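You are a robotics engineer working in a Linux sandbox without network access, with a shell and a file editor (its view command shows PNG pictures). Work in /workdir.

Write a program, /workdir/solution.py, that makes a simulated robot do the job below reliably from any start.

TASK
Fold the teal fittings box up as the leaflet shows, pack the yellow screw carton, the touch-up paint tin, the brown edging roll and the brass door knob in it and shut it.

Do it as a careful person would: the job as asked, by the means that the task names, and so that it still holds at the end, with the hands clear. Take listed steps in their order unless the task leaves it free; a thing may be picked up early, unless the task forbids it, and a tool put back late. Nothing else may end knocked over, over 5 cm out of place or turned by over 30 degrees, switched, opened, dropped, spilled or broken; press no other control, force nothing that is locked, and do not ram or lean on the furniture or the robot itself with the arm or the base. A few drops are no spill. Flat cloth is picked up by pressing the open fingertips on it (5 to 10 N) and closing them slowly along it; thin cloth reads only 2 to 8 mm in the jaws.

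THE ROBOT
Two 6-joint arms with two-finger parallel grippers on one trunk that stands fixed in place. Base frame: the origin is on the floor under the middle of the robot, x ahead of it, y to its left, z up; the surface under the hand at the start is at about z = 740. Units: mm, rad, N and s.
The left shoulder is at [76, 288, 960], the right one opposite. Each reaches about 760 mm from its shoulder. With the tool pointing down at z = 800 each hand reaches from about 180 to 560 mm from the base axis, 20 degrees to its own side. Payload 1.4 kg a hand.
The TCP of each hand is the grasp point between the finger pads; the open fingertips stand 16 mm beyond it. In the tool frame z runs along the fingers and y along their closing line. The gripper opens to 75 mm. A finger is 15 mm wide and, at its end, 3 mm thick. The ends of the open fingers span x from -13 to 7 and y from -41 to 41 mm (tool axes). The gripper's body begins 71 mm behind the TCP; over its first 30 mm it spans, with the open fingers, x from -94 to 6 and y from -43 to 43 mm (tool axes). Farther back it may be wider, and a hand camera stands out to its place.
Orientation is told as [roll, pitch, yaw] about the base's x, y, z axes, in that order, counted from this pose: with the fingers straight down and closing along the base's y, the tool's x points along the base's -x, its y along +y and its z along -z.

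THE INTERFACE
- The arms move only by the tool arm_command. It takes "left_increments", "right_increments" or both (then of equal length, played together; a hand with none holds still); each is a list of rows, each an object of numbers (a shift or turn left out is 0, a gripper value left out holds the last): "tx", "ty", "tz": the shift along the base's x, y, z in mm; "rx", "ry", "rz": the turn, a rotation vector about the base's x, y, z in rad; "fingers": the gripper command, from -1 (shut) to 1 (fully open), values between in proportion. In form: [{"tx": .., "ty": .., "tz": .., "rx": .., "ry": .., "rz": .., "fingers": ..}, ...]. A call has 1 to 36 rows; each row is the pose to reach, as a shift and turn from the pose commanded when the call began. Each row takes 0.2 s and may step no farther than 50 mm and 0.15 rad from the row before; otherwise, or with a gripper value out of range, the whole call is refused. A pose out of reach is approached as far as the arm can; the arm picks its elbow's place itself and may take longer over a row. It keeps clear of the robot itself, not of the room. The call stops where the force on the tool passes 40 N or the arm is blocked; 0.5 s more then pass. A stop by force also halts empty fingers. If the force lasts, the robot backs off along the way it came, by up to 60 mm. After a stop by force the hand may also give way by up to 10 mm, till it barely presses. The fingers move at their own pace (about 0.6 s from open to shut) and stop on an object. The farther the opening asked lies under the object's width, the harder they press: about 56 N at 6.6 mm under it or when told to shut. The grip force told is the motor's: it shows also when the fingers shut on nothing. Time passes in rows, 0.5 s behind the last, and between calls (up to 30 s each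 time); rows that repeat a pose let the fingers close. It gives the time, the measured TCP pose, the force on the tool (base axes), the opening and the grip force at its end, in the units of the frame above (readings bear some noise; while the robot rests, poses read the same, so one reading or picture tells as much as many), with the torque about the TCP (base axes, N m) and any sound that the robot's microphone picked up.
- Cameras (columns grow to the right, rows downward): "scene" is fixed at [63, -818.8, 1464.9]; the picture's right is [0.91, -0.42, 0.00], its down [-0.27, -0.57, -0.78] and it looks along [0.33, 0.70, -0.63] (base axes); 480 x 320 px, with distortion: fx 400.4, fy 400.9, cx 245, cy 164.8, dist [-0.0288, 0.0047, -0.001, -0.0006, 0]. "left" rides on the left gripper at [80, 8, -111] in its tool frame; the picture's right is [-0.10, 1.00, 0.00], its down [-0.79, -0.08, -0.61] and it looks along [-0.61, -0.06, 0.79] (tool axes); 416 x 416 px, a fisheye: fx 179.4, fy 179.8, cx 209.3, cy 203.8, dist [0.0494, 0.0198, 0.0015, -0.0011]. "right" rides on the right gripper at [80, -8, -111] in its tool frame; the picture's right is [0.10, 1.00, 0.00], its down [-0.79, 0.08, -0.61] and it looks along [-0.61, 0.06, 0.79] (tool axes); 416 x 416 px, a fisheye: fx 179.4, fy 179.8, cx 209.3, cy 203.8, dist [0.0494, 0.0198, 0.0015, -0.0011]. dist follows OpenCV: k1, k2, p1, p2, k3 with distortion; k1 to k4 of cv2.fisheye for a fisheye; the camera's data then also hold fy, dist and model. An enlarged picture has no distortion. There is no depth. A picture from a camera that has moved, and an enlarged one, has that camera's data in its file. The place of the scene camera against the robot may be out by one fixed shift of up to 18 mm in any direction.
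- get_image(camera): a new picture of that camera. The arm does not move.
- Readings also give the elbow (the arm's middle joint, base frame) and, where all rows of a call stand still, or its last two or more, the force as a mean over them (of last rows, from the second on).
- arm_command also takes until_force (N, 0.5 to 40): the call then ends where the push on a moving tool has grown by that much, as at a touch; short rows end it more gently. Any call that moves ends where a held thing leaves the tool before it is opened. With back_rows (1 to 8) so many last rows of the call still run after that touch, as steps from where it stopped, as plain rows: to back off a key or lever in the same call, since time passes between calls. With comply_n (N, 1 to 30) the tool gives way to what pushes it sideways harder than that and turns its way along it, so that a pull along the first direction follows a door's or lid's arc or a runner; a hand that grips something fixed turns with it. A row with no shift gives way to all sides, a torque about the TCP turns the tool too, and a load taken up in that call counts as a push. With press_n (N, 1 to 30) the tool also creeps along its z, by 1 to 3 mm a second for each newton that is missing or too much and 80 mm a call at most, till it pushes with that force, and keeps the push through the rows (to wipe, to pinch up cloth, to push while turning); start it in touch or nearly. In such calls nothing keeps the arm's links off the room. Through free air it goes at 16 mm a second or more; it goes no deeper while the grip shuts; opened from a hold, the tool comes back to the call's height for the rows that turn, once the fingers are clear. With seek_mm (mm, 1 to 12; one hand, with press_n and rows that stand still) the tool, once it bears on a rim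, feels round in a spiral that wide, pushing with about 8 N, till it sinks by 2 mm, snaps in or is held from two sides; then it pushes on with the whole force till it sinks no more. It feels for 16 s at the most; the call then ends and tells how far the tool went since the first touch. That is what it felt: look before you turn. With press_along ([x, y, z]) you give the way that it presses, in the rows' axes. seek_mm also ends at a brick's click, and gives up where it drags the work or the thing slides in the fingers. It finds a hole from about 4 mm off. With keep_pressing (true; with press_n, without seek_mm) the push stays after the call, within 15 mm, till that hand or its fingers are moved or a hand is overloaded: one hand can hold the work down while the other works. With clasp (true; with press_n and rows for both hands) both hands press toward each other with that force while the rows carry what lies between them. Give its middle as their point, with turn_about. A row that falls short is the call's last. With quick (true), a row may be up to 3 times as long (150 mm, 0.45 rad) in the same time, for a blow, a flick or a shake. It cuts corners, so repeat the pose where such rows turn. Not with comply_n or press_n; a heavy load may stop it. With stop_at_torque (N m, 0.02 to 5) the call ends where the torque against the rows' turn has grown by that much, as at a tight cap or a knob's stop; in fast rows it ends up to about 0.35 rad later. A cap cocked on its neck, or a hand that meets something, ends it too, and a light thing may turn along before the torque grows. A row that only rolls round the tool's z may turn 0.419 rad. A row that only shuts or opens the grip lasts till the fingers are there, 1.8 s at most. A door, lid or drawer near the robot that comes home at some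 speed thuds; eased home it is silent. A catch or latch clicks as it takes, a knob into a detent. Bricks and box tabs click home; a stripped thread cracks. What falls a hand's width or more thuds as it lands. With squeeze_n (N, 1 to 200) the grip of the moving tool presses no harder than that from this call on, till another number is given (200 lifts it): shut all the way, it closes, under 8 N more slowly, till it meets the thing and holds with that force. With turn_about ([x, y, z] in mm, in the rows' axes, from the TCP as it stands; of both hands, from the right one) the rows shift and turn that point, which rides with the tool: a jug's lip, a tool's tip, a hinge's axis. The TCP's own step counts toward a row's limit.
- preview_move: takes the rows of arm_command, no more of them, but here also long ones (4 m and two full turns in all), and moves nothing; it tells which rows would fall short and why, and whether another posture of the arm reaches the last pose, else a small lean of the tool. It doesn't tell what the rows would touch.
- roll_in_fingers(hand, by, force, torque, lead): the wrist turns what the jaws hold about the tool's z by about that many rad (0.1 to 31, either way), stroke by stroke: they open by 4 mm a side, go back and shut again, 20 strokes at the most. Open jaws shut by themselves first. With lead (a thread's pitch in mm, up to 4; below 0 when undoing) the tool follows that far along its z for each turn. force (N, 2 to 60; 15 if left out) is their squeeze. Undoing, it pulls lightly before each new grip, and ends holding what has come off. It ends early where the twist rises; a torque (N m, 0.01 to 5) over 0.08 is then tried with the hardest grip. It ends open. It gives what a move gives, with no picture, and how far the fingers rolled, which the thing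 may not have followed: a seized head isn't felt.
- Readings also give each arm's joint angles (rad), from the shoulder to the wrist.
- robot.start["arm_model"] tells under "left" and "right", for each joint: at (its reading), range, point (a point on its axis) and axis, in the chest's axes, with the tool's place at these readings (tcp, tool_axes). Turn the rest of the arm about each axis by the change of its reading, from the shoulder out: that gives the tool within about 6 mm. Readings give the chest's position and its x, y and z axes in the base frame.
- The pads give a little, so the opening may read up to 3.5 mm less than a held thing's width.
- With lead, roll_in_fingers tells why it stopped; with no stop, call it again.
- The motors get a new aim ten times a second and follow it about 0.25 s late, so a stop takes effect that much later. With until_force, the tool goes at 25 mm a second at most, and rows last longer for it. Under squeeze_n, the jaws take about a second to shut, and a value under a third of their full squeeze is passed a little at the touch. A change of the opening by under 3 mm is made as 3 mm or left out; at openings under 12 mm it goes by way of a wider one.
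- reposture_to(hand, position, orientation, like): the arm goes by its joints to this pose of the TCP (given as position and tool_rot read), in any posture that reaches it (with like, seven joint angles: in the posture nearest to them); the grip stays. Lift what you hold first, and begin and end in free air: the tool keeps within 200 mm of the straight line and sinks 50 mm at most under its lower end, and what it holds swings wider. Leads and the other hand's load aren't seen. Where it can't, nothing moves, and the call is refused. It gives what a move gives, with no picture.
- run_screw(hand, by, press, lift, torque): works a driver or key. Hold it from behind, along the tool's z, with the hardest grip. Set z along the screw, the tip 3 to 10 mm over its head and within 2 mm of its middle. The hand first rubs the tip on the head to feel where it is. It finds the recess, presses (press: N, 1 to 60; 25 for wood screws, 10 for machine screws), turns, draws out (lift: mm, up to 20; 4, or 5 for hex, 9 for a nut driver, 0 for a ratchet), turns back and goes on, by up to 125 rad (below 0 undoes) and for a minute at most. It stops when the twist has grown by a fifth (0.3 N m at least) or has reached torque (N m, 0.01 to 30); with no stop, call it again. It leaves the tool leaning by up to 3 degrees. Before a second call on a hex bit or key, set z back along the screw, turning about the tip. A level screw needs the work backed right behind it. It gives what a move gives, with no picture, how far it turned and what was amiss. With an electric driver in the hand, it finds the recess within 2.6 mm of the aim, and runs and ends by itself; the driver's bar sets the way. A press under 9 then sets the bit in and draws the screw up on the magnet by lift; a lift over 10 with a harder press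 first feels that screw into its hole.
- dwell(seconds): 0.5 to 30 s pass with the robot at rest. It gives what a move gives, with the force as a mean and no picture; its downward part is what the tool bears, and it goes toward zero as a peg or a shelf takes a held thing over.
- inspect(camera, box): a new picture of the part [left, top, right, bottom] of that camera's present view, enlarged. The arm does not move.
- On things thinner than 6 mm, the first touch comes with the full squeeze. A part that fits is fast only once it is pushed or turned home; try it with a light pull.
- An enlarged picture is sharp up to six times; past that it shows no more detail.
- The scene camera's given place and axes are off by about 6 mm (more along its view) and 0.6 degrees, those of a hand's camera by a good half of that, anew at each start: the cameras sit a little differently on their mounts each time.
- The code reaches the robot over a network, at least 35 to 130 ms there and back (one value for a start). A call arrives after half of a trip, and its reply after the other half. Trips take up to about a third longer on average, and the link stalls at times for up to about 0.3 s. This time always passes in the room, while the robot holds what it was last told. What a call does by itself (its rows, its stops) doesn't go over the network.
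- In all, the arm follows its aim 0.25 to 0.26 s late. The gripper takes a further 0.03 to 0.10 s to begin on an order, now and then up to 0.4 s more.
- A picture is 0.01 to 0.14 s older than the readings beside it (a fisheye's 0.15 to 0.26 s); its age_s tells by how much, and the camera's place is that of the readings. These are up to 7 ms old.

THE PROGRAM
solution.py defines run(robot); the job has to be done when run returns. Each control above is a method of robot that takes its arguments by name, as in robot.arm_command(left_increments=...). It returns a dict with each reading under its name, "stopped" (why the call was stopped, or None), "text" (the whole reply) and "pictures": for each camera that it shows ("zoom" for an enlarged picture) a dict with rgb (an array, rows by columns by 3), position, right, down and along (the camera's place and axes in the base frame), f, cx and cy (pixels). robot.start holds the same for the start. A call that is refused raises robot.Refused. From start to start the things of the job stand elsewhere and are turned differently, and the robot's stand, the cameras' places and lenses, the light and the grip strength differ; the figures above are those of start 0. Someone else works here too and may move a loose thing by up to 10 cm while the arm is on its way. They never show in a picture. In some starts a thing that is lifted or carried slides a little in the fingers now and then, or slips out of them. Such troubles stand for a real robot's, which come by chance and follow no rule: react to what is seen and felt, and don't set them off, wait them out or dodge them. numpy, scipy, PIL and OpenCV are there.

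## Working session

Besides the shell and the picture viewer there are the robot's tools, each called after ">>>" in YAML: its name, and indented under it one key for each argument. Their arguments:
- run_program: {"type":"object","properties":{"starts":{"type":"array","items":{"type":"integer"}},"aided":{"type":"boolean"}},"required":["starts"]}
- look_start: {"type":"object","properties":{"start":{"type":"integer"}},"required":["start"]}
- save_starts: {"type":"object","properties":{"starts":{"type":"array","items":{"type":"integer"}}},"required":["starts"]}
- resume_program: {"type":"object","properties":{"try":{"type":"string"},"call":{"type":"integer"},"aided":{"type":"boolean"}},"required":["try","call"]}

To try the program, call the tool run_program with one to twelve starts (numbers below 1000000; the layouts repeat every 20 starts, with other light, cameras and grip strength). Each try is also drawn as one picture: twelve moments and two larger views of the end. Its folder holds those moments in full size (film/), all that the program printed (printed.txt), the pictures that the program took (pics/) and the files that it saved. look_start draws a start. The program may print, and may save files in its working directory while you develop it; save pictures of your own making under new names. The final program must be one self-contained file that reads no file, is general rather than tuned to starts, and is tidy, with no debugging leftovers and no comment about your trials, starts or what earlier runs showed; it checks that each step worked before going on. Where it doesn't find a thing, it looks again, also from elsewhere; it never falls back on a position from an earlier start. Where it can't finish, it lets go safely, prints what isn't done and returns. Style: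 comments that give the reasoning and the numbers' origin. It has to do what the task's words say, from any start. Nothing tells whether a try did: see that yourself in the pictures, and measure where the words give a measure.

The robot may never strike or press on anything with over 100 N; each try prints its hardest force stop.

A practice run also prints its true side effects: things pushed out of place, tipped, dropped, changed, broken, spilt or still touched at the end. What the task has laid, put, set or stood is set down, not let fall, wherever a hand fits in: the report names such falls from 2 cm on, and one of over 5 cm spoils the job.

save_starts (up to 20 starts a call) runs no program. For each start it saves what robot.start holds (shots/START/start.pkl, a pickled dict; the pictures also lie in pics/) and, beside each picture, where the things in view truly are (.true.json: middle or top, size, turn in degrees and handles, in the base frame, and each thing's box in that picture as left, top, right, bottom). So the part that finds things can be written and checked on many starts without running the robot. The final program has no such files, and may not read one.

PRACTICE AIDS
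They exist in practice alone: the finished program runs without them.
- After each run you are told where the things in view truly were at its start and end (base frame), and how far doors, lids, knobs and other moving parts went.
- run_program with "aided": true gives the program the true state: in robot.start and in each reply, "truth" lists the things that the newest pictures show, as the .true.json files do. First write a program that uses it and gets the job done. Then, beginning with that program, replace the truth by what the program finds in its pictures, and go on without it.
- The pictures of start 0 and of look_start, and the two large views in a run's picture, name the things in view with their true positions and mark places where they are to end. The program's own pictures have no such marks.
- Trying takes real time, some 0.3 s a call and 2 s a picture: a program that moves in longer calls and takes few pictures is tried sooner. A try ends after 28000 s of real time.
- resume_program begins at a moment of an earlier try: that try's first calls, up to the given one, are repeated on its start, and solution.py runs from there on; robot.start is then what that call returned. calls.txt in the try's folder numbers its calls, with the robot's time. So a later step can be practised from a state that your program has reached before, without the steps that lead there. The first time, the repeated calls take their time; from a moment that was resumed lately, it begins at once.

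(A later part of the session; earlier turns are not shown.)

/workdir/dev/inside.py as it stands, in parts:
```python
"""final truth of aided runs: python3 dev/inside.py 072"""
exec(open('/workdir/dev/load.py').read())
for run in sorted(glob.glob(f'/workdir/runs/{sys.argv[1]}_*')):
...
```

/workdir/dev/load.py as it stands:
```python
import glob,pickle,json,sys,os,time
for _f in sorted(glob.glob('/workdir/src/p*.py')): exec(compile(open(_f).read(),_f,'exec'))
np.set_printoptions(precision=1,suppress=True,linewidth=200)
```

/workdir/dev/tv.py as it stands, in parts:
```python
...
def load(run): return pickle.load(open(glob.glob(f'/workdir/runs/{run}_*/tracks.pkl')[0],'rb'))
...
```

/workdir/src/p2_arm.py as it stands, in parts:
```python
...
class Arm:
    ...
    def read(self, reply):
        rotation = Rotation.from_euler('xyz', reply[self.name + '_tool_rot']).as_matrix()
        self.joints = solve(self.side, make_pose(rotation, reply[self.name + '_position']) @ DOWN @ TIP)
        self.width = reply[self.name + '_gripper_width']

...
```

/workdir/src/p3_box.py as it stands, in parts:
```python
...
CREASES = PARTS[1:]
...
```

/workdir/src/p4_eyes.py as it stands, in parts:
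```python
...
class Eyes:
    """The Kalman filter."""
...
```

View /workdir/runs/077_start153/film.png

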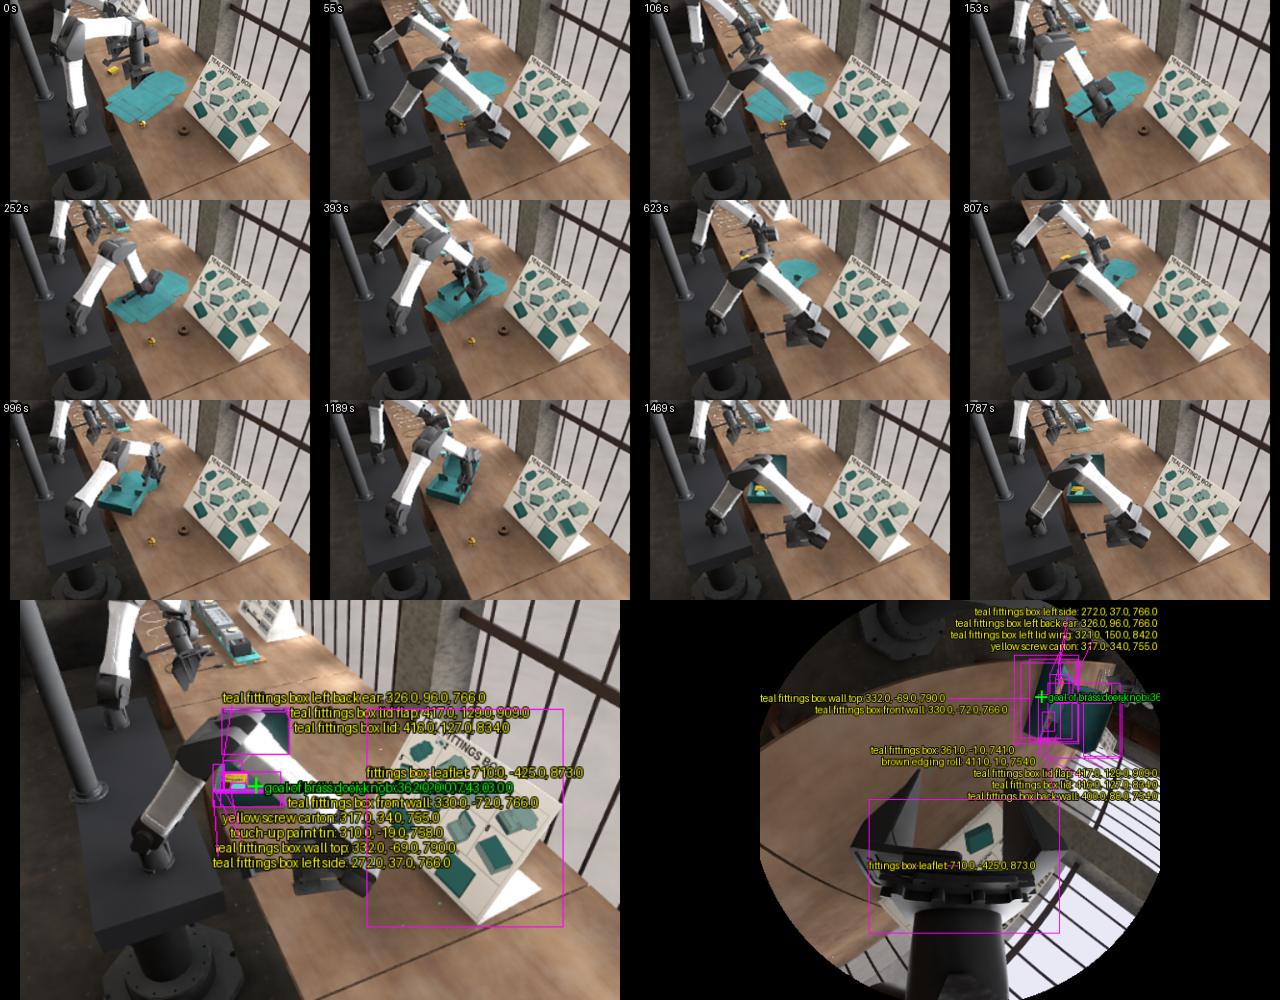

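```bash
cd /workdir; sed -n '692,722p;779,835p' runs/077_start153/full.txt | cut -c1-170; python3 - <<'E'
import pickle
T,P=pickle.load(open('runs/077_start153/tracks.pkl','rb'))
for r in T:
    if r['n']>=650 and r['n']<850: print(r['n'],r['who'],{k:v for k,v in r['truth'].items() if k in('left side','right side','left back ear','right back ear','back wall','lid','left wing','right wing','flap')}.values())
E
```

```text
658 -- raising the back wall 1149.8
659 travel<travel<rest l 407,321,120 lag 0,3,-0 F -4,-1,0 w74.9 
660 travel<travel<hover r -9,-100,65 lag 1,1,-0 F -0,-1,1 w39.8 
661 see glance<hover<take_hold OK 62,0 at 300,-88,51 by 0,1,1 err 3,-7,0
662 take_hold<bring<raise_back r -0,-98,27 lag -2,2,-2 F -2,1,1 w39.8 
663 grip_card<take_hold<bring r -0,-98,27 lag -3,2,-3 F -2,2,0 w1.9 
664 bring<raise_back<stepped r 103,-115,27 lag -3,1,-3 F -5,2,2 w1.9 
667 see look<bring<raise_back OK 399,2 at 386,-9,45 by 1,1,-0 err 5,-6,-1
668 travel<travel<hover l 211,99,64 lag -1,1,-2 F 0,0,1 w30.7 
668 travel<travel<hover r 1,-98,24 lag -3,1,-3 F -5,1,3 w1.9 
669 see glance<hover<raise_back OK 89,1 at 387,-12,45 by 1,-3,1 err 6,-9,-1
670 raise_back<stepped l 204,94,25 lag -1,0,-1 F 1,1,1 w30.7 
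670 raise_back<stepped r 1,-95,24 lag -3,1,-3 F -5,1,3 w1.9 
671 grip_card<crease<raise_back l 203,94,23 lag 1,-0,-1 F 3,-4,0 w1.9 lid-0.1
671 grip_card<crease<raise_back r 1,-95,24 lag -3,1,-3 F -6,1,2 w1.9 lid-0.1
672 crease<raise_back<stepped l 91,95,131 lag 11,14,-9 F 6,2,-4 w1.9 lid57.1
672 crease<raise_back<stepped r 1,-95,24 lag -7,9,-3 F -5,-0,4 w2.6 lid57.1
674 crease<raise_back<stepped l 170,95,91 lag -0,11,-6 F -1,2,2 w1.9 lid24.1
674 crease<raise_back<stepped r 1,-95,24 lag -7,9,-3 F -4,2,3 w1.9 lid24.1
675 let_go<crease<raise_back l 145,103,145 lag 1,1,1 F 3,-3,-2 w74.9 lid24.1
675 let_go<crease<raise_back r 1,-95,24 lag -6,8,-3 F -3,1,3 w1.9 lid24.1
678 see look<raise_back<stepped NO 239,87 at 378,-2,45 by -9,10,-1 err 8,-3,-2 bw 9/0.2 lid 38/24.1*
678 TROUBLE raising the back wall the box does not look as expected
679 release_all<recover r -17,-90,65 lag -2,0,-1 F 4,-1,-2 w22.1 lid24.0
680 travel<travel<rest l 260,365,120 lag -1,1,-2 F -3,-1,-0 w74.9 bw9.2
681 travel<travel<rest r -352,-239,120 lag 0,1,-2 F -0,-3,-0 w74.9 lid24.0
684 travel<travel<find_box l 50,3,217 lag -1,0,-4 F 0,6,-1 w74.9 bw9.2 lid24.0
686 travel<travel<rest l 260,365,120 lag -1,1,-0 F -4,-1,0 w74.9 lid24.0
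688 travel<travel<find_box r 46,0,217 lag -2,-2,-1 F -7,-0,-3 w74.9 bw9.2 lid24.0
690 travel<travel<rest r -352,-239,120 lag -0,1,-1 F 1,3,-0 w74.9 lid24.0
690 see find_box<recover OK 707,2 at 376,-6,45 by -12,6,-0 err 4,-8,-1 bw 10/9.2 lid 23/24.0
742 -- shutting the lid 1301.2
743 travel<travel<rest r -347,-254,120 lag -4,-1,-1 F -0,2,-0 w74.6 
744 travel<travel<hover l -10,99,64 lag -0,1,-2 F 1,0,0 w39.6 
745 see glance<hover<take_hold OK 96,0 at 377,-7,46 by 1,-2,1 err 5,-9,-0
746 take_hold<bring<swing_lid l 0,98,27 lag 0,2,-3 F -1,-1,3 w39.6 
747 grip_card<take_hold<bring l 0,98,27 lag 0,2,-3 F -1,0,3 w2.2 
748 bring<swing_lid<shut l 15,79,27 lag -2,12,-3 F -2,5,3 w1.9 
751 see look<bring<swing_lid OK 314,5 at 388,-4,45 by -12,6,-0 err 4,-9,-0
752 let_go<travel<rest l -13,88,85 lag 2,-1,1 F 1,0,-3 w74.9 
753 travel<travel<rest l 249,364,120 lag 1,-0,-1 F -4,-1,0 w74.9 
754 travel<travel<hover r -96,-10,65 lag -1,-1,-2 F -2,1,-0 w0.0 
755 see glance<hover<swing_lid OK 153,1 at 389,1,44 by 0,4,-1 err 5,-4,-1
756 swing_lid<shut<stepped r -80,-9,35 lag -2,-1,-2 F -3,-1,2 w0.0 
757 travel<travel<hover l 277,29,70 lag 1,-2,4 F 2,-1,2 w0.0 
758 see glance<hover<swing_lid OK 180,16 at 389,-2,43 by 0,-3,-1 err 5,-7,-2
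759 swing_lid<shut<stepped l 1,40,96 lag 51,-7,29 F 10,1,8 w0.0 lid81.6
760 swing_lid<shut<stepped l 1,40,96 lag 53,-9,21 F 8,2,9 w0.0 bw30.9 lid81.4
761 swing_lid<shut<stepped l 188,31,134 lag 2,1,0 F -8,8,-1 w0.0 lid38.7
761 TROUBLE shutting the lid a wing is caught on the side
762 release_all<recover l 199,47,165 lag 0,0,-3 F -2,1,-2 w19.9 lid40.8
763 release_all<recover r -111,-12,60 lag -1,-0,-0 F 6,0,-3 w19.9 lid39.8
764 travel<travel<rest l 236,371,120 lag 0,2,-1 F 4,1,-1 w74.9 bw9.1
765 travel<travel<rest r -349,-260,120 lag -1,1,1 F -1,3,0 w74.9 lid39.8
768 travel<travel<find_box l 49,3,217 lag -0,1,-1 F -0,5,-1 w74.9 bw9.1 lid39.8
770 travel<travel<rest l 236,371,120 lag -0,2,-1 F -4,-1,0 w74.9 lid39.8
772 travel<travel<find_box r 46,0,217 lag -1,1,-3 F -7,-1,-2 w74.9 bw9.1 lid39.8
774 travel<travel<rest r -349,-260,120 lag -1,0,-0 F 1,4,0 w74.9 lid39.8
774 see find_box<recover OK 715,0 at 379,-5,54 by -11,-3,12 err 4,-8,-1 bw 9/9.1 lid 39/39.8
774 -- shutting the lid 1377.8
775 travel<travel<hover l -10,100,64 lag 1,0,-2 F 3,3,1 w39.8 
776 see glance<hover<take_hold OK 95,2 at 379,-5,54 by 0,-0,0 err 4,-8,-1
777 take_hold<swing_lid<shut l -0,98,27 lag 1,2,-2 F -2,-0,2 w39.8 
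778 grip_card<take_hold<swing_lid l -0,98,27 lag 1,2,-2 F -0,2,3 w2.2 
779 let_go<travel<rest l -16,101,85 lag 1,1,-1 F 1,3,-3 w74.9 
780 travel<travel<rest l 314,309,120 lag 0,1,-3 F -4,0,0 w74.9 
781 travel<travel<hover r -10,-100,64 lag -1,1,-1 F -9,3,1 w40.1 
782 see glance<hover<take_hold OK 110,0 at 377,-2,55 by -1,3,0 err 5,-7,-0
783 take_hold<swing_lid<shut r 0,-98,27 lag 2,-0,0 F -2,-0,1 w40.1 
784 grip_card<take_hold<swing_lid r 0,-98,27 lag 3,-1,-0 F -3,1,1 w2.2 
785 let_go<travel<hover r -16,-101,85 lag -3,1,-2 F 6,-2,-2 w74.9 
786 travel<travel<hover r -96,-10,65 lag -2,-1,-2 F 1,0,4 w0.0 
787 see glance<hover<swing_lid OK 148,0 at 379,-2,54 by 1,0,-1 err 5,-7,-1
788 swing_lid<shut<stepped r -81,-10,35 lag -3,0,-3 F -4,0,4 w0.0 
789 travel<travel<hover l 175,40,22 lag 5,-1,12 F 3,1,5 w0.0 
790 see glance<hover<swing_lid OK 66,3 at 382,-5,55 by 3,-2,1 err 10,0,0
791 swing_lid<shut<stepped l 1,40,96 lag 41,13,-4 F 7,2,-0 w0.0 bw48.8 lid68.4
792 swing_lid<shut<stepped l 135,40,33 lag 3,-0,1 F -5,6,2 w0.0 bw13.8 lid43.6
792 TROUBLE shutting the lid a wing is caught on the side
793 release_all<recover l 162,49,58 lag 1,1,-1 F -1,1,-1 w19.9 bw16.0 lid42.0
794 release_all<recover r -120,-7,60 lag -2,0,-0 F 4,-1,-4 w19.9 bw16.2 lid40.9
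795 travel<travel<rest l 315,308,120 lag -1,0,-0 F -5,0,0 w74.9 bw16.2
796 travel<travel<rest r -390,-185,120 lag -0,-0,-0 F 1,4,1 w74.9 lid40.9
799 travel<travel<find_box l 50,4,217 lag -1,1,-2 F 2,5,-2 w74.9 bw16.2 lid40.9
801 travel<travel<rest l 315,308,120 lag -0,2,-1 F -7,0,-0 w74.9 lid40.9
803 travel<travel<find_box r 47,1,217 lag -2,1,-2 F -7,0,-2 w74.9 bw16.2 lid40.9
805 travel<travel<rest r -390,-185,120 lag -2,2,-1 F 2,4,0 w74.9 lid40.9
805 see find_box<recover OK 774,1 at 371,-18,63 by -11,-14,8 err 5,-8,-1 bw 18/16.2 lid 39/40.9
658 look<raise_panel<stepped dict_values([0.0, -0.0, 86.6, 89.3, 77.1, 85.8, 89.4, 85.4, 86.2])
661 glance<hover<take_hold dict_values([0.0, -0.0, 86.6, 89.3, 77.1, 85.8, 89.4, 85.4, 86.2])
667 look<bring<raise_back dict_values([0.2, -0.0, 86.6, 89.3, 77.1, 85.8, 89.5, 85.4, 86.2])
669 glance<hover<raise_back dict_values([0.2, -0.1, 86.6, 89.3, 77.1, 85.8, 89.5, 85.4, 86.2])
678 look<raise_back<stepped dict_values([0.2, 24.1, 86.5, 89.3, 82.7, 77.9, 91.3, 86.5, 86.2])
690 find_box<recover dict_values([9.2, 24.0, 86.5, 89.1, 82.7, 77.9, 91.3, 86.4, 86.2])
698 glance<hover<pack dict_values([9.1, 24.0, 86.5, 89.1, 82.7, 78.0, 91.3, 86.4, 86.2])
711 glance<hover<pack dict_values([9.1, 24.0, 86.5, 89.1, 82.7, 78.0, 91.3, 86.4, 86.2])
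725 glance<hover<pack dict_values([9.1, 24.0, 86.5, 89.2, 82.7, 78.0, 91.3, 86.4, 86.2])
737 glance<hover<pack dict_values([9.1, 24.0, 86.5, 89.2, 82.7, 78.0, 91.3, 86.4, 86.2])
745 glance<hover<take_hold dict_values([9.1, 24.0, 86.5, 89.2, 82.7, 78.0, 91.3, 86.4, 86.2])
751 look<bring<swing_lid dict_values([9.0, 24.0, 86.5, 89.8, 82.7, 78.0, 91.3, 86.3, 86.2])
755 glance<hover<swing_lid dict_values([9.0, 23.8, 86.5, 89.8, 82.7, 78.0, 91.3, 86.3, 86.2])
758 glance<hover<swing_lid dict_values([9.0, 23.8, 86.5, 89.8, 82.7, 78.0, 91.3, 86.3, 86.2])
774 find_box<recover dict_values([9.1, 39.8, 87.0, 89.2, 83.7, 78.0, 89.1, 86.3, 82.5])
776 glance<hover<take_hold dict_values([9.1, 39.8, 87.0, 89.2, 83.7, 78.0, 89.1, 86.3, 82.5])
782 glance<hover<take_hold dict_values([9.4, 39.4, 86.9, 89.1, 83.7, 78.0, 89.1, 86.3, 82.5])
787 glance<hover<swing_lid dict_values([9.6, 39.4, 86.9, 89.1, 83.7, 78.0, 89.1, 86.3, 82.5])
790 glance<hover<swing_lid dict_values([0.0, 46.3, 86.9, 89.1, 83.7, 78.0, 89.1, 86.3, 82.5])
805 find_box<recover dict_values([16.2, 40.9, 86.8, 89.1, 85.9, 77.6, 89.1, 86.2, 82.4])
807 glance<hover<take_hold dict_values([16.2, 40.9, 86.8, 89.1, 85.9, 77.6, 89.1, 86.2, 82.4])
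813 glance<hover<take_hold dict_values([16.2, 40.6, 86.7, 89.0, 85.9, 77.6, 89.1, 86.1, 82.4])
818 glance<hover<take_hold dict_values([16.3, 40.6, 86.7, 89.1, 85.9, 77.6, 89.0, 86.1, 82.4])
824 look<bring<swing_lid dict_values([16.3, 40.6, 86.7, 89.0, 85.9, 77.6, 89.0, 86.1, 82.4])
827 glance<hover<swing_lid dict_values([16.4, 40.6, 86.7, 89.1, 85.9, 77.6, 89.1, 86.1, 82.4])
830 glance<hover<swing_lid dict_values([-0.0, 51.8, 86.8, 89.1, 85.9, 77.6, 89.1, 86.1, 82.4])
845 find_box<recover dict_values([14.9, 40.7, 86.7, 89.1, 85.8, 77.6, 89.1, 86.1, 82.3])
847 glance<hover<take_hold dict_values([14.9, 40.7, 86.7, 89.1, 85.8, 77.6, 89.1, 86.1, 82.3])
```

```bash
cd /workdir; cat src/p3_box.py; cat src/p6_worker.py
```

```text
# ---------------------------------------------------------------- the box

CARD = 3.0
WALL_TOP = 51.1                             # height of the folded walls

# The flat blank as measured: u runs from the middle of the base toward the lid, v to the left.
# A panel hangs on its parent by a crease through a point, and points away from it in a direction.
Panel = namedtuple('Panel', 'parent hinge length outline')


def make_panel(parent, crease, direction, length, outline):
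    hinge = shift(*crease, CARD / 2) @ rot(2, direction - 90)   # x along the crease, y outward
    return Panel(parent, hinge, length, np.array(outline, float))


def both_halves(half):
    return half + [(u, -v) for u, v in reversed(half)]


PANELS = {
    'base': make_panel(None, (0, 0), 0, 0, both_halves([(-76.5, 96.5), (76.5, 96.5)])),
    'front wall': make_panel('base', (-76.5, 0), 180, 48.1, both_halves([(-124.6, 98), (-76.5, 98)])),
    'wall top': make_panel('front wall', (-124.6, 0), 180, 6.6, both_halves([(-131.2, 95), (-124.6, 95)])),
    'inner wall': make_panel('wall top', (-131.2, 0), 180, 47.5, both_halves(
        [(-178.7, 37), (-181.3, 38), (-181.3, 70), (-178.7, 71), (-178.7, 91.2), (-131.2, 93.5)])),
    'back wall': make_panel('base', (76.5, 0), 0, 48.1, both_halves([(76.5, 98), (124.6, 98)])),
    'lid': make_panel('back wall', (124.6, 0), 0, 143.4, both_halves([(124.6, 92), (268, 92)])),
    'flap': make_panel('lid', (268, 0), 0, 38, both_halves([(268, 88), (306, 76)])),
}
for _side, _name in SIDE_NAME.items():
    for _part, _parent, _crease, _direction, _length, _outline in (
            ('side', 'base', (0, 96.5), 90, 48, [(-73.2, 96.5), (-73.2, 144.6), (73.2, 144.6), (73.2, 96.5)]),
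            ('front ear', _name + ' side', (-73.2, 122), 180, 60,
             [(-73.2, 99.5), (-133.9, 99.5), (-133.9, 133), (-116, 142.8), (-73.2, 142.8)]),
            ('back ear', _name + ' side', (73.2, 122), 0, 54,
             [(73.2, 99.5), (127.2, 100), (127.2, 132.5), (108, 142.8), (73.2, 142.8)]),
            ('wing', 'lid', (205, 92), 90, 40,
             [(130, 92), (132.3, 99.5), (140.4, 111.5), (155.3, 123.4), (173, 131.7), (244, 132.3), (259.5, 92)])):
        PANELS[f'{_name} {_part}'] = make_panel(_parent, (_crease[0], _crease[1] * _side), _direction * _side,
                                                _length, np.array(_outline) * [1, _side])
PARTS = list(PANELS)
CREASES = PARTS[1:]
SIDE_NEXT_TO = {LEFT: 'left side', RIGHT: 'right side'}
SIDES = list(SIDE_NEXT_TO.values())
EARS = {side: [f'{name} front ear', f'{name} back ear'] for side, name in SIDE_NAME.items()}
FRONT = ['front wall', 'wall top', 'inner wall']
LID_FLAPS = ['left wing', 'right wing', 'flap']
BACK = ['back wall', 'lid']
FLAT = dict.fromkeys(CREASES, 0)
LOCKED = {**dict.fromkeys(SIDES + [EARS[LEFT][0], EARS[RIGHT][0]], 89.5), **dict(zip(FRONT, (89.5, 85, 94.5)))}


def lineage(part):
    """The part and the panels that it hangs on, down to the base."""
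    return [part] + lineage(PANELS[part].parent) if part else []


def moved_by(creases):
    return [part for part in PARTS if set(creases) & set(lineage(part))]


def sample_blank():
    """A map of the panels at 1 mm, and points along their edges: place, outward normal, panel, cut or crease."""
    labels = np.full((320, 520), -1, np.int16)
    for i, panel in enumerate(PANELS.values()):
        cv2.fillPoly(labels, [np.round((panel.outline + MAP_ORIGIN) * 8).astype(np.int32)], i, shift=3)
    places, normals, owners, cut = [], [], [], []
    for i, (part, panel) in enumerate(PANELS.items()):
        hinges = [p.hinge for name, p in PANELS.items() if p.parent and part in (name, p.parent)]
        for a, b in zip(panel.outline, np.roll(panel.outline, -1, 0)):
            length = norm(b - a)
            normal = unit(b - a) @ [[0, 1], [-1, 0]]
            if cv2.pointPolygonTest(panel.outline.astype(np.float32), ((a + b) / 2 + normal / 2).tolist(), False) > 0:
                normal = -normal
            folded = any(abs((np.array([a, b]) - h[:2, 3]) @ h[:2, 1]).max() < 0.1 for h in hinges)
            for along in sweep(3, length - 3, 8) if length > 9 else ():
                places.append([*(a + (b - a) * along / length), CARD / 2])
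                normals.append([*normal, 0])
                owners.append(i)
                cut.append(not folded)
    return labels, np.array(places), np.array(normals), np.array(owners), np.array(cut)


MAP_ORIGIN = np.array([200, 160])
LABELS, EDGE_PLACE, EDGE_NORMAL, EDGE_OWNER, EDGE_CUT = sample_blank()
# CARRIES[i, j]: crease j moves panel i.
CARRIES = np.array([[crease in lineage(part) for crease in CREASES] for part in PARTS])


def panel_frame(part, angles):
    """Takes a panel's points on the flat blank to their place in the box's frame."""
    panel = PANELS[part]
    if not panel.parent:
        return np.eye(4)
    return panel_frame(panel.parent, angles) @ panel.hinge @ rot(0, angles[part]) @ np.linalg.inv(panel.hinge)


def crease_frame(part, angles):
    """On the part's crease: x along it, y where the part would lie flat, z its parent's inner face."""
    return panel_frame(PANELS[part].parent, angles) @ PANELS[part].hinge


def table_pose(x, y, yaw):
    return shift(x, y, TABLE) @ rot(2, yaw)


class Shape:
    """The box at one place (x, y, yaw) with its creases at given angles."""

    def __init__(self, place, angles):
        self.place, self.angles = np.array(place), dict(angles)
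        self.pose = table_pose(*place)
        self.frames = np.array([self.pose @ panel_frame(part, self.angles) for part in PARTS])

    def edges(self):
        frames = self.frames[EDGE_OWNER]
        return np.einsum('nij,nj->ni', frames[:, :3, :3], EDGE_PLACE) + frames[:, :3, 3]

    def points(self, without=()):
        """Points all over the card, for clearance tests."""
        rows, columns = np.nonzero(LABELS[::16, ::16] >= 0)
        owners = LABELS[rows * 16, columns * 16]
        flat = np.c_[np.c_[columns, rows] * 16 - MAP_ORIGIN, np.full(len(rows), CARD / 2), np.ones(len(rows))]
        points = np.vstack([np.einsum('nij,nj->ni', self.frames[owners], flat)[:, :3], self.edges()])
        return points[~np.isin(np.r_[owners, EDGE_OWNER], [PARTS.index(part) for part in without])]

    def depth(self, eye, rays, parts=PARTS):
        """How many of its own lengths each ray runs before it meets the card (inf if never)."""
        nearest = np.full(len(rays), np.inf)
        for i in map(PARTS.index, parts):
            frame = self.frames[i]
            start, way = (eye - frame[:3, 3]) @ frame[:3, :3], rays @ frame[:3, :3]
            run = (CARD / 2 - start[2]) / np.where(abs(way[:, 2]) > 1e-9, way[:, 2], 1e-9)
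            column, row = (np.clip(start[k] + run * way[:, k] + MAP_ORIGIN[k] + 0.5, 0, LABELS.shape[1 - k] - 1)
                           .astype(int) for k in (0, 1))
            nearest = np.where((run > 0) & (LABELS[row, column] == i), np.minimum(nearest, run), nearest)
        return nearest


# ---------------------------------------------------------------- choosing a way

# One way to make a move: the hand, its key poses in the frame of the box or a thing, its opening, its
# clearance from the card, a handicap in mm of clearance, and what the move needs to know to go this way.
Option = namedtuple('Option', 'side poses gap free cost choice')
BOTH = (LEFT, RIGHT)
ON_TABLE = table_pose(0, 0, 0)


def options(sides, poses, gap, card, cost, choice):
    """The same poses for each of these hands; the fingers may touch the card, the rest of the hand not."""
    poses = np.array(poses)
    free = gap_between(apply(poses, hand_centres(gap)[FINGER_BALLS:]), HAND[FINGER_BALLS:, 3], card, 0).min()
    return [Option(side, poses, gap, min(AMPLE, 2 * free + 8), cost, choice) for side in sides]


def card_points(angles, without=()):
    """The card in the box's own frame."""
    return Shape((0, 0, 0), angles).points(without) - [0, 0, TABLE]


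def mirrored(side, x, y, z, heading, tilt, roll):
    """A pose given for the left hand, for either hand."""
    return shift(x, y * side, z) @ pointing(heading * side, tilt, roll * side)


def backed(pose, distance):
    return pose @ shift(0, 0, -distance)


def raised(pose, height):
    return shift(0, 0, height) @ pose


# ---------------------------------------------------------------- getting about and looking

# Out of the other arm's way, with the camera turned to the box.
REST = (310, 430, 860, 15, 0, -42)
# First the table from high up, then the blank from low down, in poses as varied as those of the work.
HIGH_VIEWS = [(340, 230, 930, -20, 0, 0), (440, 150, 900, -70, 0, 0), (490, 260, 900, 0, 30, 0),
              (420, 260, 900, 85, 0, 0), (400, 420, 900, 10, 0, 0)]
LOW_VIEWS = [(420, 110, 820, 0, 20, -40), (490, 60, 830, -25, 35, 0), (430, 60, 820, 0, 25, 35),
             (380, 40, 820, -30, 0, 0), (420, 80, 820, 55, -15, 0), (340, 120, 820, -110, 0, 0)]
WIDE_REACHES = (50, 30, 18, 10, 5, 3)       # for the pictures of an arm whose errors aren't known yet


class Worker:
    """Moves about and looks, whatever the job."""

    def __init__(self, robot):
        self.motion = Motion(robot)
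        self.arms = self.motion.arms
        self.eyes = Eyes(self.arms)
        self.room = Room(self.arms)
        self.gains = {camera: white_balance(picture) for camera, picture in robot.start['pictures'].items()}
        self.scene = View(robot.start['pictures']['scene'], self.gains['scene'])
        self.loose = NONE_LOOSE             # the creases that were worked on since the last look

    @property
    def box(self):
        return self.eyes.box

    def other(self, arm):
        return self.arms[-arm.side]

    def way(self, pose, gap=None, push=NO_PUSH):
        """A way-point given in the box's frame."""
        return Way(self.box.pose @ pose, gap, self.box.pose[:3, :3] @ push)

    def ways(self, poses):
        return [self.way(pose) for pose in poses]

    def move(self, arm, ways, **pace):
        self.motion.move({arm: ways}, **pace)

    def rate(self, option, places, things=()):
        """The option's tightest margin, less its handicap, with its frame at each of these places."""
        poses = table_pose(*np.transpose(places))[:, None] @ option.poses
        return np.minimum(self.room.clearance(option.side, poses, option.gap, things).min(1), option.free) - option.cost

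    def choose(self, choices, place=None, beside=None, things=None):
        """The best option here, and its rating; beside is the pose that the other hand has meanwhile."""
        place = self.box.place if place is None else place
        ratings = []
        for option in choices:
            rating = self.rate(option, [place], self.room.things if things is None else things)[0]
            if beside is not None:
                apart = gap_between(*balls(option.side, table_pose(*place) @ option.poses, option.gap)[:2],
                                    *balls(-option.side, beside, 10)[:2])
                rating = min(rating, apart.min() - ARMS_APART - option.cost)
            ratings.append(rating)
        return choices[np.argmax(ratings)], max(ratings)

    def card(self):
        """Points on the card, wherever its loose creases may be."""
        fixed, _, shapes = self.eyes.guesses(self.loose, 12)
        return np.vstack([self.box.points()[::2]] + [shape.points(fixed)[::5] for shape in shapes])

    def route(self, arm, goal):
        """Up, across by the joints and down again, as low as the box, the room and the other arm allow."""
        start, other = arm.aim(), self.other(arm)
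        others = balls(other.side, other.aim(), other.width)[:2]
        card, home = self.card(), np.array([330, 330 * arm.side])
        best = -np.inf, None
        for back, height in itertools.product((0, 50, 120), (815, 850, 890, 940, 1000)):
            ends = [make_pose(pose[:3, :3], [*(pose[:2, 3] + back * unit(home - pose[:2, 3])), max(pose[2, 3], height)])
                    for pose in (start, goal)]
            first, last = solve(arm.side, np.array(ends))
            across = chain(arm.side, np.linspace(first, last, int(abs(last - first).max() / 0.15) + 2))[0]
            poses = np.array([blend(start, ends[0], 0.6), *across, blend(goal, ends[1], 0.6)])
            centres, radii, _ = balls(arm.side, poses, max(arm.gap, 40))
            # Near its two ends a path may be as close to the card as they are.
            leeway = np.maximum(0, 45 - np.minimum(*[norm(poses[:, :3, 3] - end[:3, 3]) for end in (start, goal)]))
            score = min(AMPLE, self.room.clearance(arm.side, poses, arm.gap, self.room.things).min(),
                        gap_between(centres, radii, *others).min() - 15,
                        (gap_between(centres, radii, card, 0) + leeway).min()) - height / 60 - back / 30
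            if score > best[0]:
                best = score, across
        across = best[1]
        rows = np.cumsum([0] + [rows_between(*pair, 41, 7.3) for pair in zip(across, across[1:])])
        stations = np.interp(sweep(0, rows[-1], 1), rows, np.arange(len(rows)))
        return [blend(across[int(at)], across[int(np.ceil(at))], at % 1) for at in stations] + [goal]

    def travel(self, arm, goal, gap=None):
        arm.bias = np.zeros(6)
        up, *onward = self.route(arm, goal)
        self.move(arm, [Way(up)] + [Way(pose, gap) for pose in onward], step=43, turn=7.7, hold=1,
                  squeeze=None if gap is None else 200)
        if not arm.in_step:
            self.motion.get_in_step(arm)

    def from_other(self, arm):
        """How far the arm is from the other one by their readings, and the direction that leads away."""
        (mine, radii, _), (others, _, _) = (balls(one.side, chain(one.side, one.joints)[0], one.width)
                                            for one in (arm, self.other(arm)))
        gaps = norm(mine[:, None] - others) - radii[:, None] - radii
        i, j = np.unravel_index(gaps.argmin(), gaps.shape)
        return gaps.min(), unit(mine[i] - others[j])

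    def rest(self, arm):
        pose = mirrored(arm.side, *REST)
        if norm(arm.aim()[:3, 3] - pose[:3, 3]) > 20:
            self.travel(arm, pose, 75)

    def picture(self, arm):
        return View(self.motion.call('get_image', camera=arm.name)['pictures'][arm.name], self.gains[arm.name], arm)

    def scene_picture(self):
        """The scene camera's view of the box, enlarged."""
        self.scene.correct(self.eyes.state)
        pixels = self.scene.project(self.box.points())
        low, high = np.clip([pixels.min(0) - 25, pixels.max(0) + 25], 0, self.scene.rgb.shape[1::-1]).astype(int)
        reply = self.motion.call('inspect', camera='scene', box=[*low.tolist(), *high.tolist()])
        return View(reply['pictures']['zoom'], self.gains['scene'])

    def tour(self, arm, poses):
        """Pictures from those of these poses that are clear of the room."""
        for numbers in poses:
            pose = mirrored(arm.side, *numbers)
            if self.room.clearance(arm.side, pose, 75) > 0:
                self.travel(arm, pose, 75)
                yield self.picture(arm)
        self.rest(arm)

    def survey(self):
        """Find the blank, learn the errors of the arms and cameras from it, and map the table."""
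        for arm in self.arms.values():
            self.motion.get_in_step(arm)
        self.rest(self.arms[RIGHT])
        high = [view for arm in self.arms.values() for view in self.tour(arm, HIGH_VIEWS)]
        self.eyes.aim(high)
        self.eyes.expect_place(self.eyes.search(high, np.arange(-180, 180, 6)), 35)
        for view in high:
            self.eyes.admit([view])
            self.eyes.fit([view], WIDE_REACHES)
        self.eyes.admit(high)
        self.room.chart(high, self.box)
        for arm in self.arms.values():
            views = [view for view in high if view.side == arm.side]
            for view in self.tour(arm, LOW_VIEWS):
                views.append(view)
                self.eyes.admit([view])
                self.eyes.fit([view])
            self.eyes.fit_mount(views)
        scene = [self.scene_picture()]
        self.eyes.admit(scene + high)
        self.eyes.fit(scene, WIDE_REACHES)
        self.look()
        self.room.charted = True
        return high

    def look(self, slack=8):
        """See where the box and its loose creases are, from where the hands stand."""
        views = [self.picture(arm) for arm in self.arms.values()] + [self.scene_picture()]
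        if not self.eyes.track(views, slack, self.loose):
            raise Trouble('the box does not look as expected')
        self.loose = NONE_LOOSE

    def glance(self, arm):
        """A picture from where the hand is corrects the moves that follow; in doubt the other cameras are asked too."""
        views = [self.picture(arm)]
        if not (self.eyes.track(views, 3) or self.eyes.track(views + [self.picture(self.other(arm)), self.scene_picture()], 3)):
            raise Trouble('the box has moved')

    def hover(self, arm, pose, gap):
        self.travel(arm, self.box.pose @ pose, gap)
        self.glance(arm)

    def view_pose(self, arm, target):
        """A clear pose with the camera 25 cm from a point, looking at it aslant."""
        heading = np.degrees(np.arctan2(target[1] - FOOT * arm.side, target[0] - 60))
        card, choices = self.card() - [0, 0, TABLE], []
        for turn, tilt, distance in itertools.product((0, -30, 30), (25, 40, 10), (130, 180, 230)):
            pose = shift(*target - [0, 0, TABLE]) @ pointing(heading + turn, tilt) @ shift(-80, 0, -distance)
            choices += options([arm.side], [pose, backed(pose, -70)], 75, card, len(choices) / 4, pose)
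        return ON_TABLE @ self.choose(choices, (0, 0, 0), self.other(arm).aim())[0].choice

    def find_box(self):
        """Look from both sides, and search the whole table if the box is not about where it was."""
        views = [self.scene_picture()]
        for arm in self.arms.values():
            views.append(self.picture(arm))
            self.travel(arm, self.view_pose(arm, apply(self.box.pose, [50, 0, 20])), 75)
            views.append(self.picture(arm))
            self.rest(arm)
        for _ in range(4):
            if self.eyes.track(views, 10, self.loose):
                self.loose = NONE_LOOSE
                return
            self.eyes.expect_place(self.eyes.search(views, np.arange(-60, 61, 5), self.loose), 10)
        raise Trouble('the box is not to be found')
```

```bash
cd /workdir; cat > dev/backstat.py <<'E'
import pickle,glob,sys,re,numpy as np
exec(open('/workdir/dev/load.py').read())
for d in sorted(sum([glob.glob(f'/workdir/runs/{r}_*') for r in sys.argv[1:]],[])):
    T,P=pickle.load(open(d+'/tracks.pkl','rb'))
    CK=pickle.load(open(d+'/ck.pkl','rb'))
    out=[]
    def at(what):
        ns=[n for n,(w,_) in CK.items() if what in w]
        return min(ns) if ns else None
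    def tr(n): return [r for r in T if r['n']<=n][-1]
    def est(r,p): return r['after'][ANGLE[p]] if 'ANGLE' in globals() else np.nan
    for what,parts in (('locking',('left back ear','right back ear')),('raising',('left back ear','right back ear','left wing','right wing')),('shutting',('back wall','lid','left back ear','right back ear','left wing','right wing'))):
        n=at(what)
        if n is None: continue
        b=pickle.loads(CK[n][1]); r=tr(n)
        e=Eyes.__new__(Eyes)
        s=b['state'][-len(CREASES):] if False else None
        out.append(what[:4]+' '+' '.join(f"{r['truth'][p]:.0f}/{b['state'][3+CREASES.index(p)]:.0f}" for p in parts))
    print(d[-12:],' | '.join(out))
E
cat src/p4_eyes.py
```

```text
# ---------------------------------------------------------------- seeing

# The filter's state: the box's place, its creases, then per arm 21 joint errors and
# the camera's mount (shift, turn), and last the scene camera's mount.
PLACE, ANGLES = slice(0, 3), slice(3, 3 + len(CREASES))
ERRORS = {LEFT: slice(17, 38), RIGHT: slice(38, 59)}
MOUNT = {LEFT: slice(59, 65), RIGHT: slice(65, 71), None: slice(71, 77)}
LEFTOVER = 0.003                            # rad a joint that no model of the arm explains
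ARM_GUESS = [0] * 6 + [-0.002, -0.001, -0.001, -0.0015, 0, -0.0005] + [0.002, 0.0075, 0.007] + [0] * 6
ARM_DOUBT = [0.04] * 6 + [0.002] * 6 + [0.002, 0.004, 0.005] + [LEFTOVER] * 6
WOOD = np.array([130, 103, 85])             # the table's colour in neutral light
# Warmth is red against green and blue: the card reads about -0.3, wood 0.14 and the grey robot 0.
TEAL_BELOW, WOOD_ABOVE = -0.17, 0.07
FINGER_CORNER = (5, 39.6, 0)                # of the open fingers, as the hand's camera sees them


def warmth_of(rgb):
    red, rest = rgb[..., 0], rgb[..., 1:].mean(-1)
    return (red - rest) / (red + rest + 30)


def white_balance(picture):
    """Gains that undo a camera's colour cast; most of what is warm in a picture is the table."""
    rgb = cv2.blur(np.asarray(picture['rgb'], np.float32), (5, 5))
    wood = rgb[(warmth_of(rgb) > 0.06) & (rgb[..., 0] > 70)]
    return (WOOD / np.median(wood, 0) if len(wood) > 1000 else np.ones(3)).astype(np.float32)


class View:
    """A picture, with what is needed to correct its camera's pose."""

    def __init__(self, picture, gains, arm=None):
        self.side = arm and arm.side
        self.rgb = np.asarray(picture['rgb'], np.float32) * gains
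        self.teal = self.rgb[..., 1:].mean(-1) - self.rgb[..., 0]
        self.warmth = warmth_of(cv2.GaussianBlur(self.rgb, (0, 0), 0.7))
        self.focal = np.array([picture['f'], picture.get('fy', picture['f'])])
        self.middle = np.array([picture['cx'], picture['cy']]) - 0.5     # pixel 0 has its middle at 0.5
        self.lens = picture['dist'] if picture.get('model') == 'fisheye' else None
        axes = Rotation.from_matrix(np.c_[picture['right'], picture['down'], picture['along']]).as_matrix()
        self.given = self.pose = make_pose(axes, picture['position'])
        if arm:
            self.joints, self.terms = arm.joints, arm.error_terms(arm.joints)
            self.on_tip = np.linalg.inv(chain(arm.side, arm.joints)[0]) @ self.given

    def correct(self, state):
        mount = state[MOUNT[self.side]]
        pose = self.given
        if self.side:
            tip, self.pivots, self.axes = chain(self.side, self.joints + self.terms @ state[ERRORS[self.side]])
            pose = tip @ self.on_tip
        self.pose = pose @ make_pose(Rotation.from_rotvec(mount[3:]).as_matrix(), mount[:3])
        self.eye = self.pose[:3, 3]

    def bend(self, angle):
        return angle * np.polyval([*self.lens[::-1], 1], angle ** 2)

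    def project(self, points, pose=None):
        pose = self.pose if pose is None else pose
        local = (points - pose[:3, 3]) @ pose[:3, :3]
        if self.lens is None:
            scale = 1 / np.maximum(local[..., 2], 1e-3)
        else:
            off_axis = norm(local[..., :2]) + 1e-9
            scale = self.bend(np.minimum(np.arctan2(off_axis, local[..., 2]), 1.6)) / off_axis
        return self.middle + self.focal * local[..., :2] * scale[..., None]

    def sample(self, image, points, pose=None):
        pixels = self.project(points, pose)
        return map_coordinates(image, [pixels[..., 1], pixels[..., 0]], order=1)

    def in_sight(self, points):
        """Within the lens's circle, and not behind the hand's own gripper."""
        x, y = np.moveaxis((self.project(points) - self.middle) / self.focal, -1, 0)
        return (np.hypot(x, y) < 1.12) & ((y < -0.15) | (abs(x) > 0.75) | ((y < 0.3) & (abs(x) < 0.17)))

    def verdicts(self):
        """Rays through every third pixel that shows card (+1) or wood (-1)."""
        verdict = card_or_wood(self.warmth[::3, ::3])
        rows, columns = np.nonzero(verdict)
        flat = (np.c_[columns, rows] * 3 - self.middle) / self.focal
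        if self.lens is not None:
            angles = np.linspace(0, 1.5, 60)
            flat = unit(flat) * np.tan(np.interp(norm(flat), self.bend(angles), angles))[:, None]
        return np.c_[flat, np.ones(len(flat))] @ self.pose[:3, :3].T, verdict[rows, columns]

    def camera_slopes(self, points, across):
        """How far each point seems to move along its direction, per unit of each state that moves the camera."""
        slopes = np.zeros((len(points), MOUNT[None].stop))
        slopes[:, MOUNT[self.side]] = -np.c_[across @ self.pose[:3, :3],
                                             np.cross(points - self.eye, across) @ self.pose[:3, :3]]
        if self.side:
            slopes[:, ERRORS[self.side]] = -turn_slopes(points, across, self.pivots, self.axes) @ self.terms
        return slopes

    def expect_edges(self, shape):
        """The edges that should show: outlines against the table, and cut edges against more card."""
        frames = shape.frames[EDGE_OWNER, :3, :3]
        outward, face = np.einsum('nij,nj->ni', frames, EDGE_NORMAL), frames[:, :, 2]
        points = shape.edges()
        rays = points - self.eye
        pixel = norm(rays) / self.focal[0]
        across = unit(np.cross(rays, np.cross(outward, face)))
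        cut_width = CARD * -(unit(rays) * outward).sum(1) * EDGE_CUT
        margin = across * np.maximum(2.5 * pixel, 3)[:, None]
        in_front, before, behind = (shape.depth(self.eye, rays + k * margin) for k in (0, -1, 1))
        visible = in_front > 1 - 6 / norm(rays)
        outline = visible & (np.isfinite(before) != np.isfinite(behind))
        line = visible & np.isfinite(before + behind) & (cut_width > np.maximum(0.8 * pixel, 1.5))
        across[np.isfinite(behind)] *= -1
        # A cut edge is tan like the table, so an outline just beside one, as on a wall seen edge-on, is no use.
        apart = (unit(rays[visible & (cut_width > 0)]) - unit(rays[outline, None])) * norm(rays[outline])[:, None, None]
        aside = abs(np.einsum('nmk,nk->nm', apart, across[outline]))
        outline[outline] = ~((aside > 1.5) & (aside < 14) & (norm(apart) < np.hypot(aside, 4))).any(1)
        # The tan core of a cut edge shows from 0.4 mm above the card's middle; else the near face bounds the teal.
        points = points - face * (np.sign((rays * face).sum(1)) * np.where(cut_width > 0, 0.4 * outline, CARD / 2))[:, None]
        keep = outline | line
        return points[keep], across[keep], pixel[keep], line[keep], EDGE_OWNER[keep]

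    def find_edges(self, shape, covariance, reach, ignored=()):
        """Slopes, offsets (mm) and their doubts for the edges found within reach (mm) of where they should be."""
        points, across, pixel, line, owner = self.expect_edges(shape)
        slopes = self.camera_slopes(points, across)
        hinges = np.array([shape.frames[PARTS.index(part)] @ PANELS[part].hinge for part in CREASES])
        slopes[:, :2] = across[:, :2]
        slopes[:, 2:3] = np.radians(turn_slopes(points, across, shape.pose[None, :3, 3], shape.pose[None, :3, 2]))
        slopes[:, ANGLES] = np.radians(turn_slopes(points, across, hinges[:, :3, 3], hinges[:, :3, 0])) * CARRIES[owner]
        limit = np.minimum(reach, 3 * np.sqrt(((slopes @ covariance) * slopes).sum(1))) / pixel + 1.5
        steps = np.arange(-np.ceil(limit.max(initial=1)) - 3, np.ceil(limit.max(initial=1)) + 3.1, 0.5)
        tracks = points[:, None] + across[:, None] * (pixel[:, None] * steps)[..., None]
        teal, warmth = self.sample(self.teal, tracks), self.sample(self.warmth, tracks)
        card_before, card_behind = warmth[:, :-12] < TEAL_BELOW, warmth[:, 12:] < TEAL_BELOW
        outline_score = (teal[:, 4:-8] - teal[:, 8:-4]) * (card_before & (warmth[:, 12:] > WOOD_ABOVE))
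        line_score = (np.minimum(warmth[:, 6:-6] - warmth[:, :-12], warmth[:, 6:-6] - warmth[:, 12:]) * 200
                      * (card_before & card_behind))
        score = np.where(line[:, None], line_score, outline_score)
        score = score * (score > 12) * np.clip(1 - (steps[6:-6] / limit[:, None]) ** 4, 0, 1)
        best, index = score.argmax(1), np.arange(len(score))
        window = best[:, None] + np.arange(1, 12)
        fall, rise = teal[index[:, None], window], warmth[index[:, None], window]
        high, low = fall[:, :2].mean(1), fall[:, -2:].mean(1)
        rise = np.maximum(rise - rise[:, [0, -1]].max(1)[:, None], 0) + 1e-6
        fine = np.where(line, rise @ np.arange(-5, 6) / rise.sum(1),
                        np.clip((fall.mean(1) - low) / np.maximum(high - low, 1), 0, 1) * 11 - 5.5) / 2
        found = (score[index, best] > 0) & ~np.isin(owner, [PARTS.index(part) for part in ignored])
        return slopes[found], ((steps[best + 6] + fine) * pixel)[found], np.hypot(0.8 * pixel, 1.0)[found]

    def outline_tally(self, shape):
        """How many points of the outline the picture bears out, and how many it belies."""
        points, across, pixel, line, _ = self.expect_edges(shape)
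        margin = across * (2.5 * pixel + 2)[:, None]
        inside, outside = (card_or_wood(self.sample(self.warmth, (points + k * margin)[~line])) for k in (-1, 1))
        return np.array([(inside - outside == 2).sum(), ((inside < 0) | (outside > 0)).sum()])


def card_or_wood(warmth):
    return (warmth < TEAL_BELOW).astype(np.float32) - (warmth > WOOD_ABOVE)


def turn_slopes(points, across, pivots, axes):
    """How far points move along their directions per rad of turn about each axis."""
    return np.einsum('njk,jk->nj', np.cross(points[:, None] - pivots, across[:, None]), axes)


def ground(xs, ys, height):
    return np.stack(np.broadcast_arrays(xs[None], ys[:, None], TABLE + height), -1)


CELL = 4                                    # mm, of all maps of the table
MAP_X, MAP_Y = np.arange(100, 900, CELL), np.arange(-700, 700, CELL)


# Creases that may be anywhere, and sets of angles to try for them.
Loose = namedtuple('Loose', 'creases choices')
NONE_LOOSE = Loose([], [()])


class Eyes:
    """The Kalman filter."""

    def __init__(self, arms):
        self.arms = arms
        self.rigid = set(LID_FLAPS)         # creases that nothing is going to move
        self.state = np.array([400, 0, 0] + [0] * len(CREASES) + ARM_GUESS * 2 + [0] * 18, float)
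        self.covariance = np.diag(np.square([30, 30, 5] + [0.2] * len(CREASES) + ARM_DOUBT * 2
                                            + ([3] * 3 + [0.005] * 3) * 2 + [12] * 3 + [0.01] * 3))
        self.publish()

    def publish(self):
        self.box = Shape(self.state[PLACE], zip(CREASES, self.state[ANGLES]))
        for side, arm in self.arms.items():
            arm.errors = self.state[ERRORS[side]].copy()

    def forget(self, index, value, doubt):
        self.covariance[index, :] = self.covariance[:, index] = 0
        self.state[index], self.covariance[index, index] = value, doubt ** 2

    def expect(self, part, angle, doubt):
        self.forget(ANGLES.start + CREASES.index(part), angle, doubt)
        self.rigid.discard(part)
        self.publish()

    def expect_place(self, place, doubt):
        for index, value in enumerate(place):
            self.forget(index, value, doubt if index < 2 else doubt / 3)
        self.publish()

    def admit(self, views):
        """A hand in a new pose has new leftover errors."""
        for view in views:
            if view.side:
                for index in range(ERRORS[view.side].stop - 6, ERRORS[view.side].stop):
                    self.forget(index, 0, LEFTOVER)
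        self.aim(views)

    def aim(self, views):
        self.publish()
        for view in views:
            view.correct(self.state)

    def fit(self, views, reaches=(25, 12, 6, 3), ignored=()):
        """The filter's update, iterated while the search for edges narrows and outliers lose weight."""
        prior, prior_weight = self.state.copy(), np.linalg.inv(self.covariance)
        for reach in reaches:
            slopes, offsets, doubts = map(np.concatenate, zip(
                *[view.find_edges(self.box, self.covariance, reach, ignored) for view in views]))
            step = np.zeros(len(prior))
            for _ in range(6):
                weights = 1 / (1 + ((offsets - slopes @ step) / np.maximum(doubts, reach / 4)) ** 2) / doubts ** 2
                weight = prior_weight + slopes.T @ (slopes * weights[:, None])
                step = np.linalg.solve(weight, slopes.T @ (weights * offsets) - prior_weight @ (self.state - prior))
            self.state += step
            self.aim(views)
        self.covariance = np.linalg.inv(weight)

    def guesses(self, loose, most=1000):
        """The parts that stay, those that hang on the loose creases, and the box for some choices of their angles."""
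        moving = moved_by(loose.creases)
        return [part for part in PARTS if part not in moving], moving, [
            Shape(self.box.place, {**self.box.angles, **dict(zip(loose.creases, np.atleast_1d(angles)))})
            for angles in loose.choices[::1 + len(loose.choices) // most]]

    def scan(self, views, loose):
        """Of the choices for the loose creases, take the one whose outline covers most card and least wood."""
        fixed, moving, shapes = self.guesses(loose)
        # Where the outlines tell nothing, the expected angles win: a degree counts as 3 mm^2.
        scores = -3 * norm([[shape.angles[part] - self.box.angles[part] for part in loose.creases] for shape in shapes])
        for view in views:
            rays, verdicts = view.verdicts()
            free = np.isinf(self.box.depth(view.eye, rays, fixed))
            rays, verdicts = rays[free], verdicts[free]
            area = (3 * norm(self.box.pose[:3, 3] - view.eye) / view.focal[0]) ** 2
            scores += [min(area, 25) * verdicts[np.isfinite(shape.depth(view.eye, rays, moving))].sum() for shape in shapes]
        for part in loose.creases:
            self.expect(part, shapes[scores.argmax()].angles[part], 5)

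    def search(self, views, turns, loose=NONE_LOOSE):
        """Slide and turn the outline over the whole table, as each camera sees it; loose parts may hide its border."""
        x, y, yaw = self.box.place
        fixed, moving, shapes = self.guesses(loose, 12)
        around = np.arange(-90, 91) * CELL
        patch = ground(x + around, y + around, CARD).reshape(-1, 3)
        scores = np.zeros((len(turns), len(MAP_Y), len(MAP_X)))
        for view in views:
            seen = card_or_wood(view.sample(view.warmth, ground(MAP_X, MAP_Y, CARD)))
            inside = np.isfinite(self.box.depth(view.eye, patch - view.eye, fixed)).reshape(181, 181)
            hidden = np.isfinite([shape.depth(view.eye, patch - view.eye, moving) for shape in shapes])
            border = cv2.dilate(inside.astype(np.uint8), np.ones((13, 13))) & ~hidden.any(0).reshape(181, 181)
            pattern = np.where(inside, 1, -border.astype(np.float32))
            for score, turn in zip(scores, turns):
                turned = cv2.warpAffine(pattern, cv2.getRotationMatrix2D((90, 90), -float(turn), 1), (181, 181))
                score += cv2.filter2D(seen, -1, turned, borderType=cv2.BORDER_CONSTANT)
        turn, row, column = np.unravel_index(scores.argmax(), scores.shape)
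        return MAP_X[column], MAP_Y[row], yaw + turns[turn]

    def track(self, views, slack, loose=NONE_LOOSE):
        """Follow the box, which may have slid by some slack (mm); loose creases may be at any of their choices."""
        self.admit(views)
        before = self.state.copy(), self.covariance.copy()
        self.covariance[ANGLES, ANGLES] += np.diag([(slack / 6) ** 2 * (part not in self.rigid) for part in CREASES])
        if loose.creases:
            self.expect_place(self.box.place, slack)
            self.fit(views, ignored=moved_by(loose.creases))
            self.scan(views, loose)
        self.expect_place(self.box.place, slack)
        self.fit(views)
        if self.agrees(views):
            return True
        self.state, self.covariance = before
        self.aim(views)
        return False

    def agrees(self, views):
        borne_out, belied = sum(view.outline_tally(self.box) for view in views)
        return borne_out >= 15 and belied < 0.12 * borne_out

    def fit_mount(self, views):
        """The open fingertips stand in every picture of a hand and show how its camera really sits."""
        view, offsets = views[0], np.arange(-12, 12, 0.25)
        for sign in (1, -1):
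            corner = np.array(FINGER_CORNER) * [1, sign, 1]
            right = unit(np.cross(view.on_tip[:3, 1], corner - view.on_tip[:3, 3]))
            down = unit(np.cross(corner - view.on_tip[:3, 3], right))
            patch = corner + offsets[None, :, None] * right + offsets[:, None, None] * down
            # Only the finger is dark in all the pictures.
            light = np.percentile([v.sample(v.rgb.sum(-1), patch, v.on_tip) for v in views], 70, axis=0)
            dark = light < (np.percentile(light[-30:], 10) + np.median(light[:15])) / 2
            top = np.argmax(dark.sum(1) >= 6)
            if not 0 < top < 80:
                continue
            seen = np.array([offsets[np.nonzero(dark[top:top + 10])[1]].mean(), offsets[top]])
            across, arm = np.array([right, down]), corner - view.on_tip[:3, 3]
            slopes = np.zeros((2, len(self.state)))
            slopes[:, MOUNT[view.side]] = -np.c_[across @ view.on_tip[:3, :3], np.cross(arm, across) @ view.on_tip[:3, :3]]
            gain = self.covariance @ slopes.T @ np.linalg.inv(slopes @ self.covariance @ slopes.T + 0.4 ** 2 * np.eye(2))
            self.state += gain @ (seen - slopes @ self.state)
            self.covariance -= gain @ slopes @ self.covariance
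        self.publish()
```

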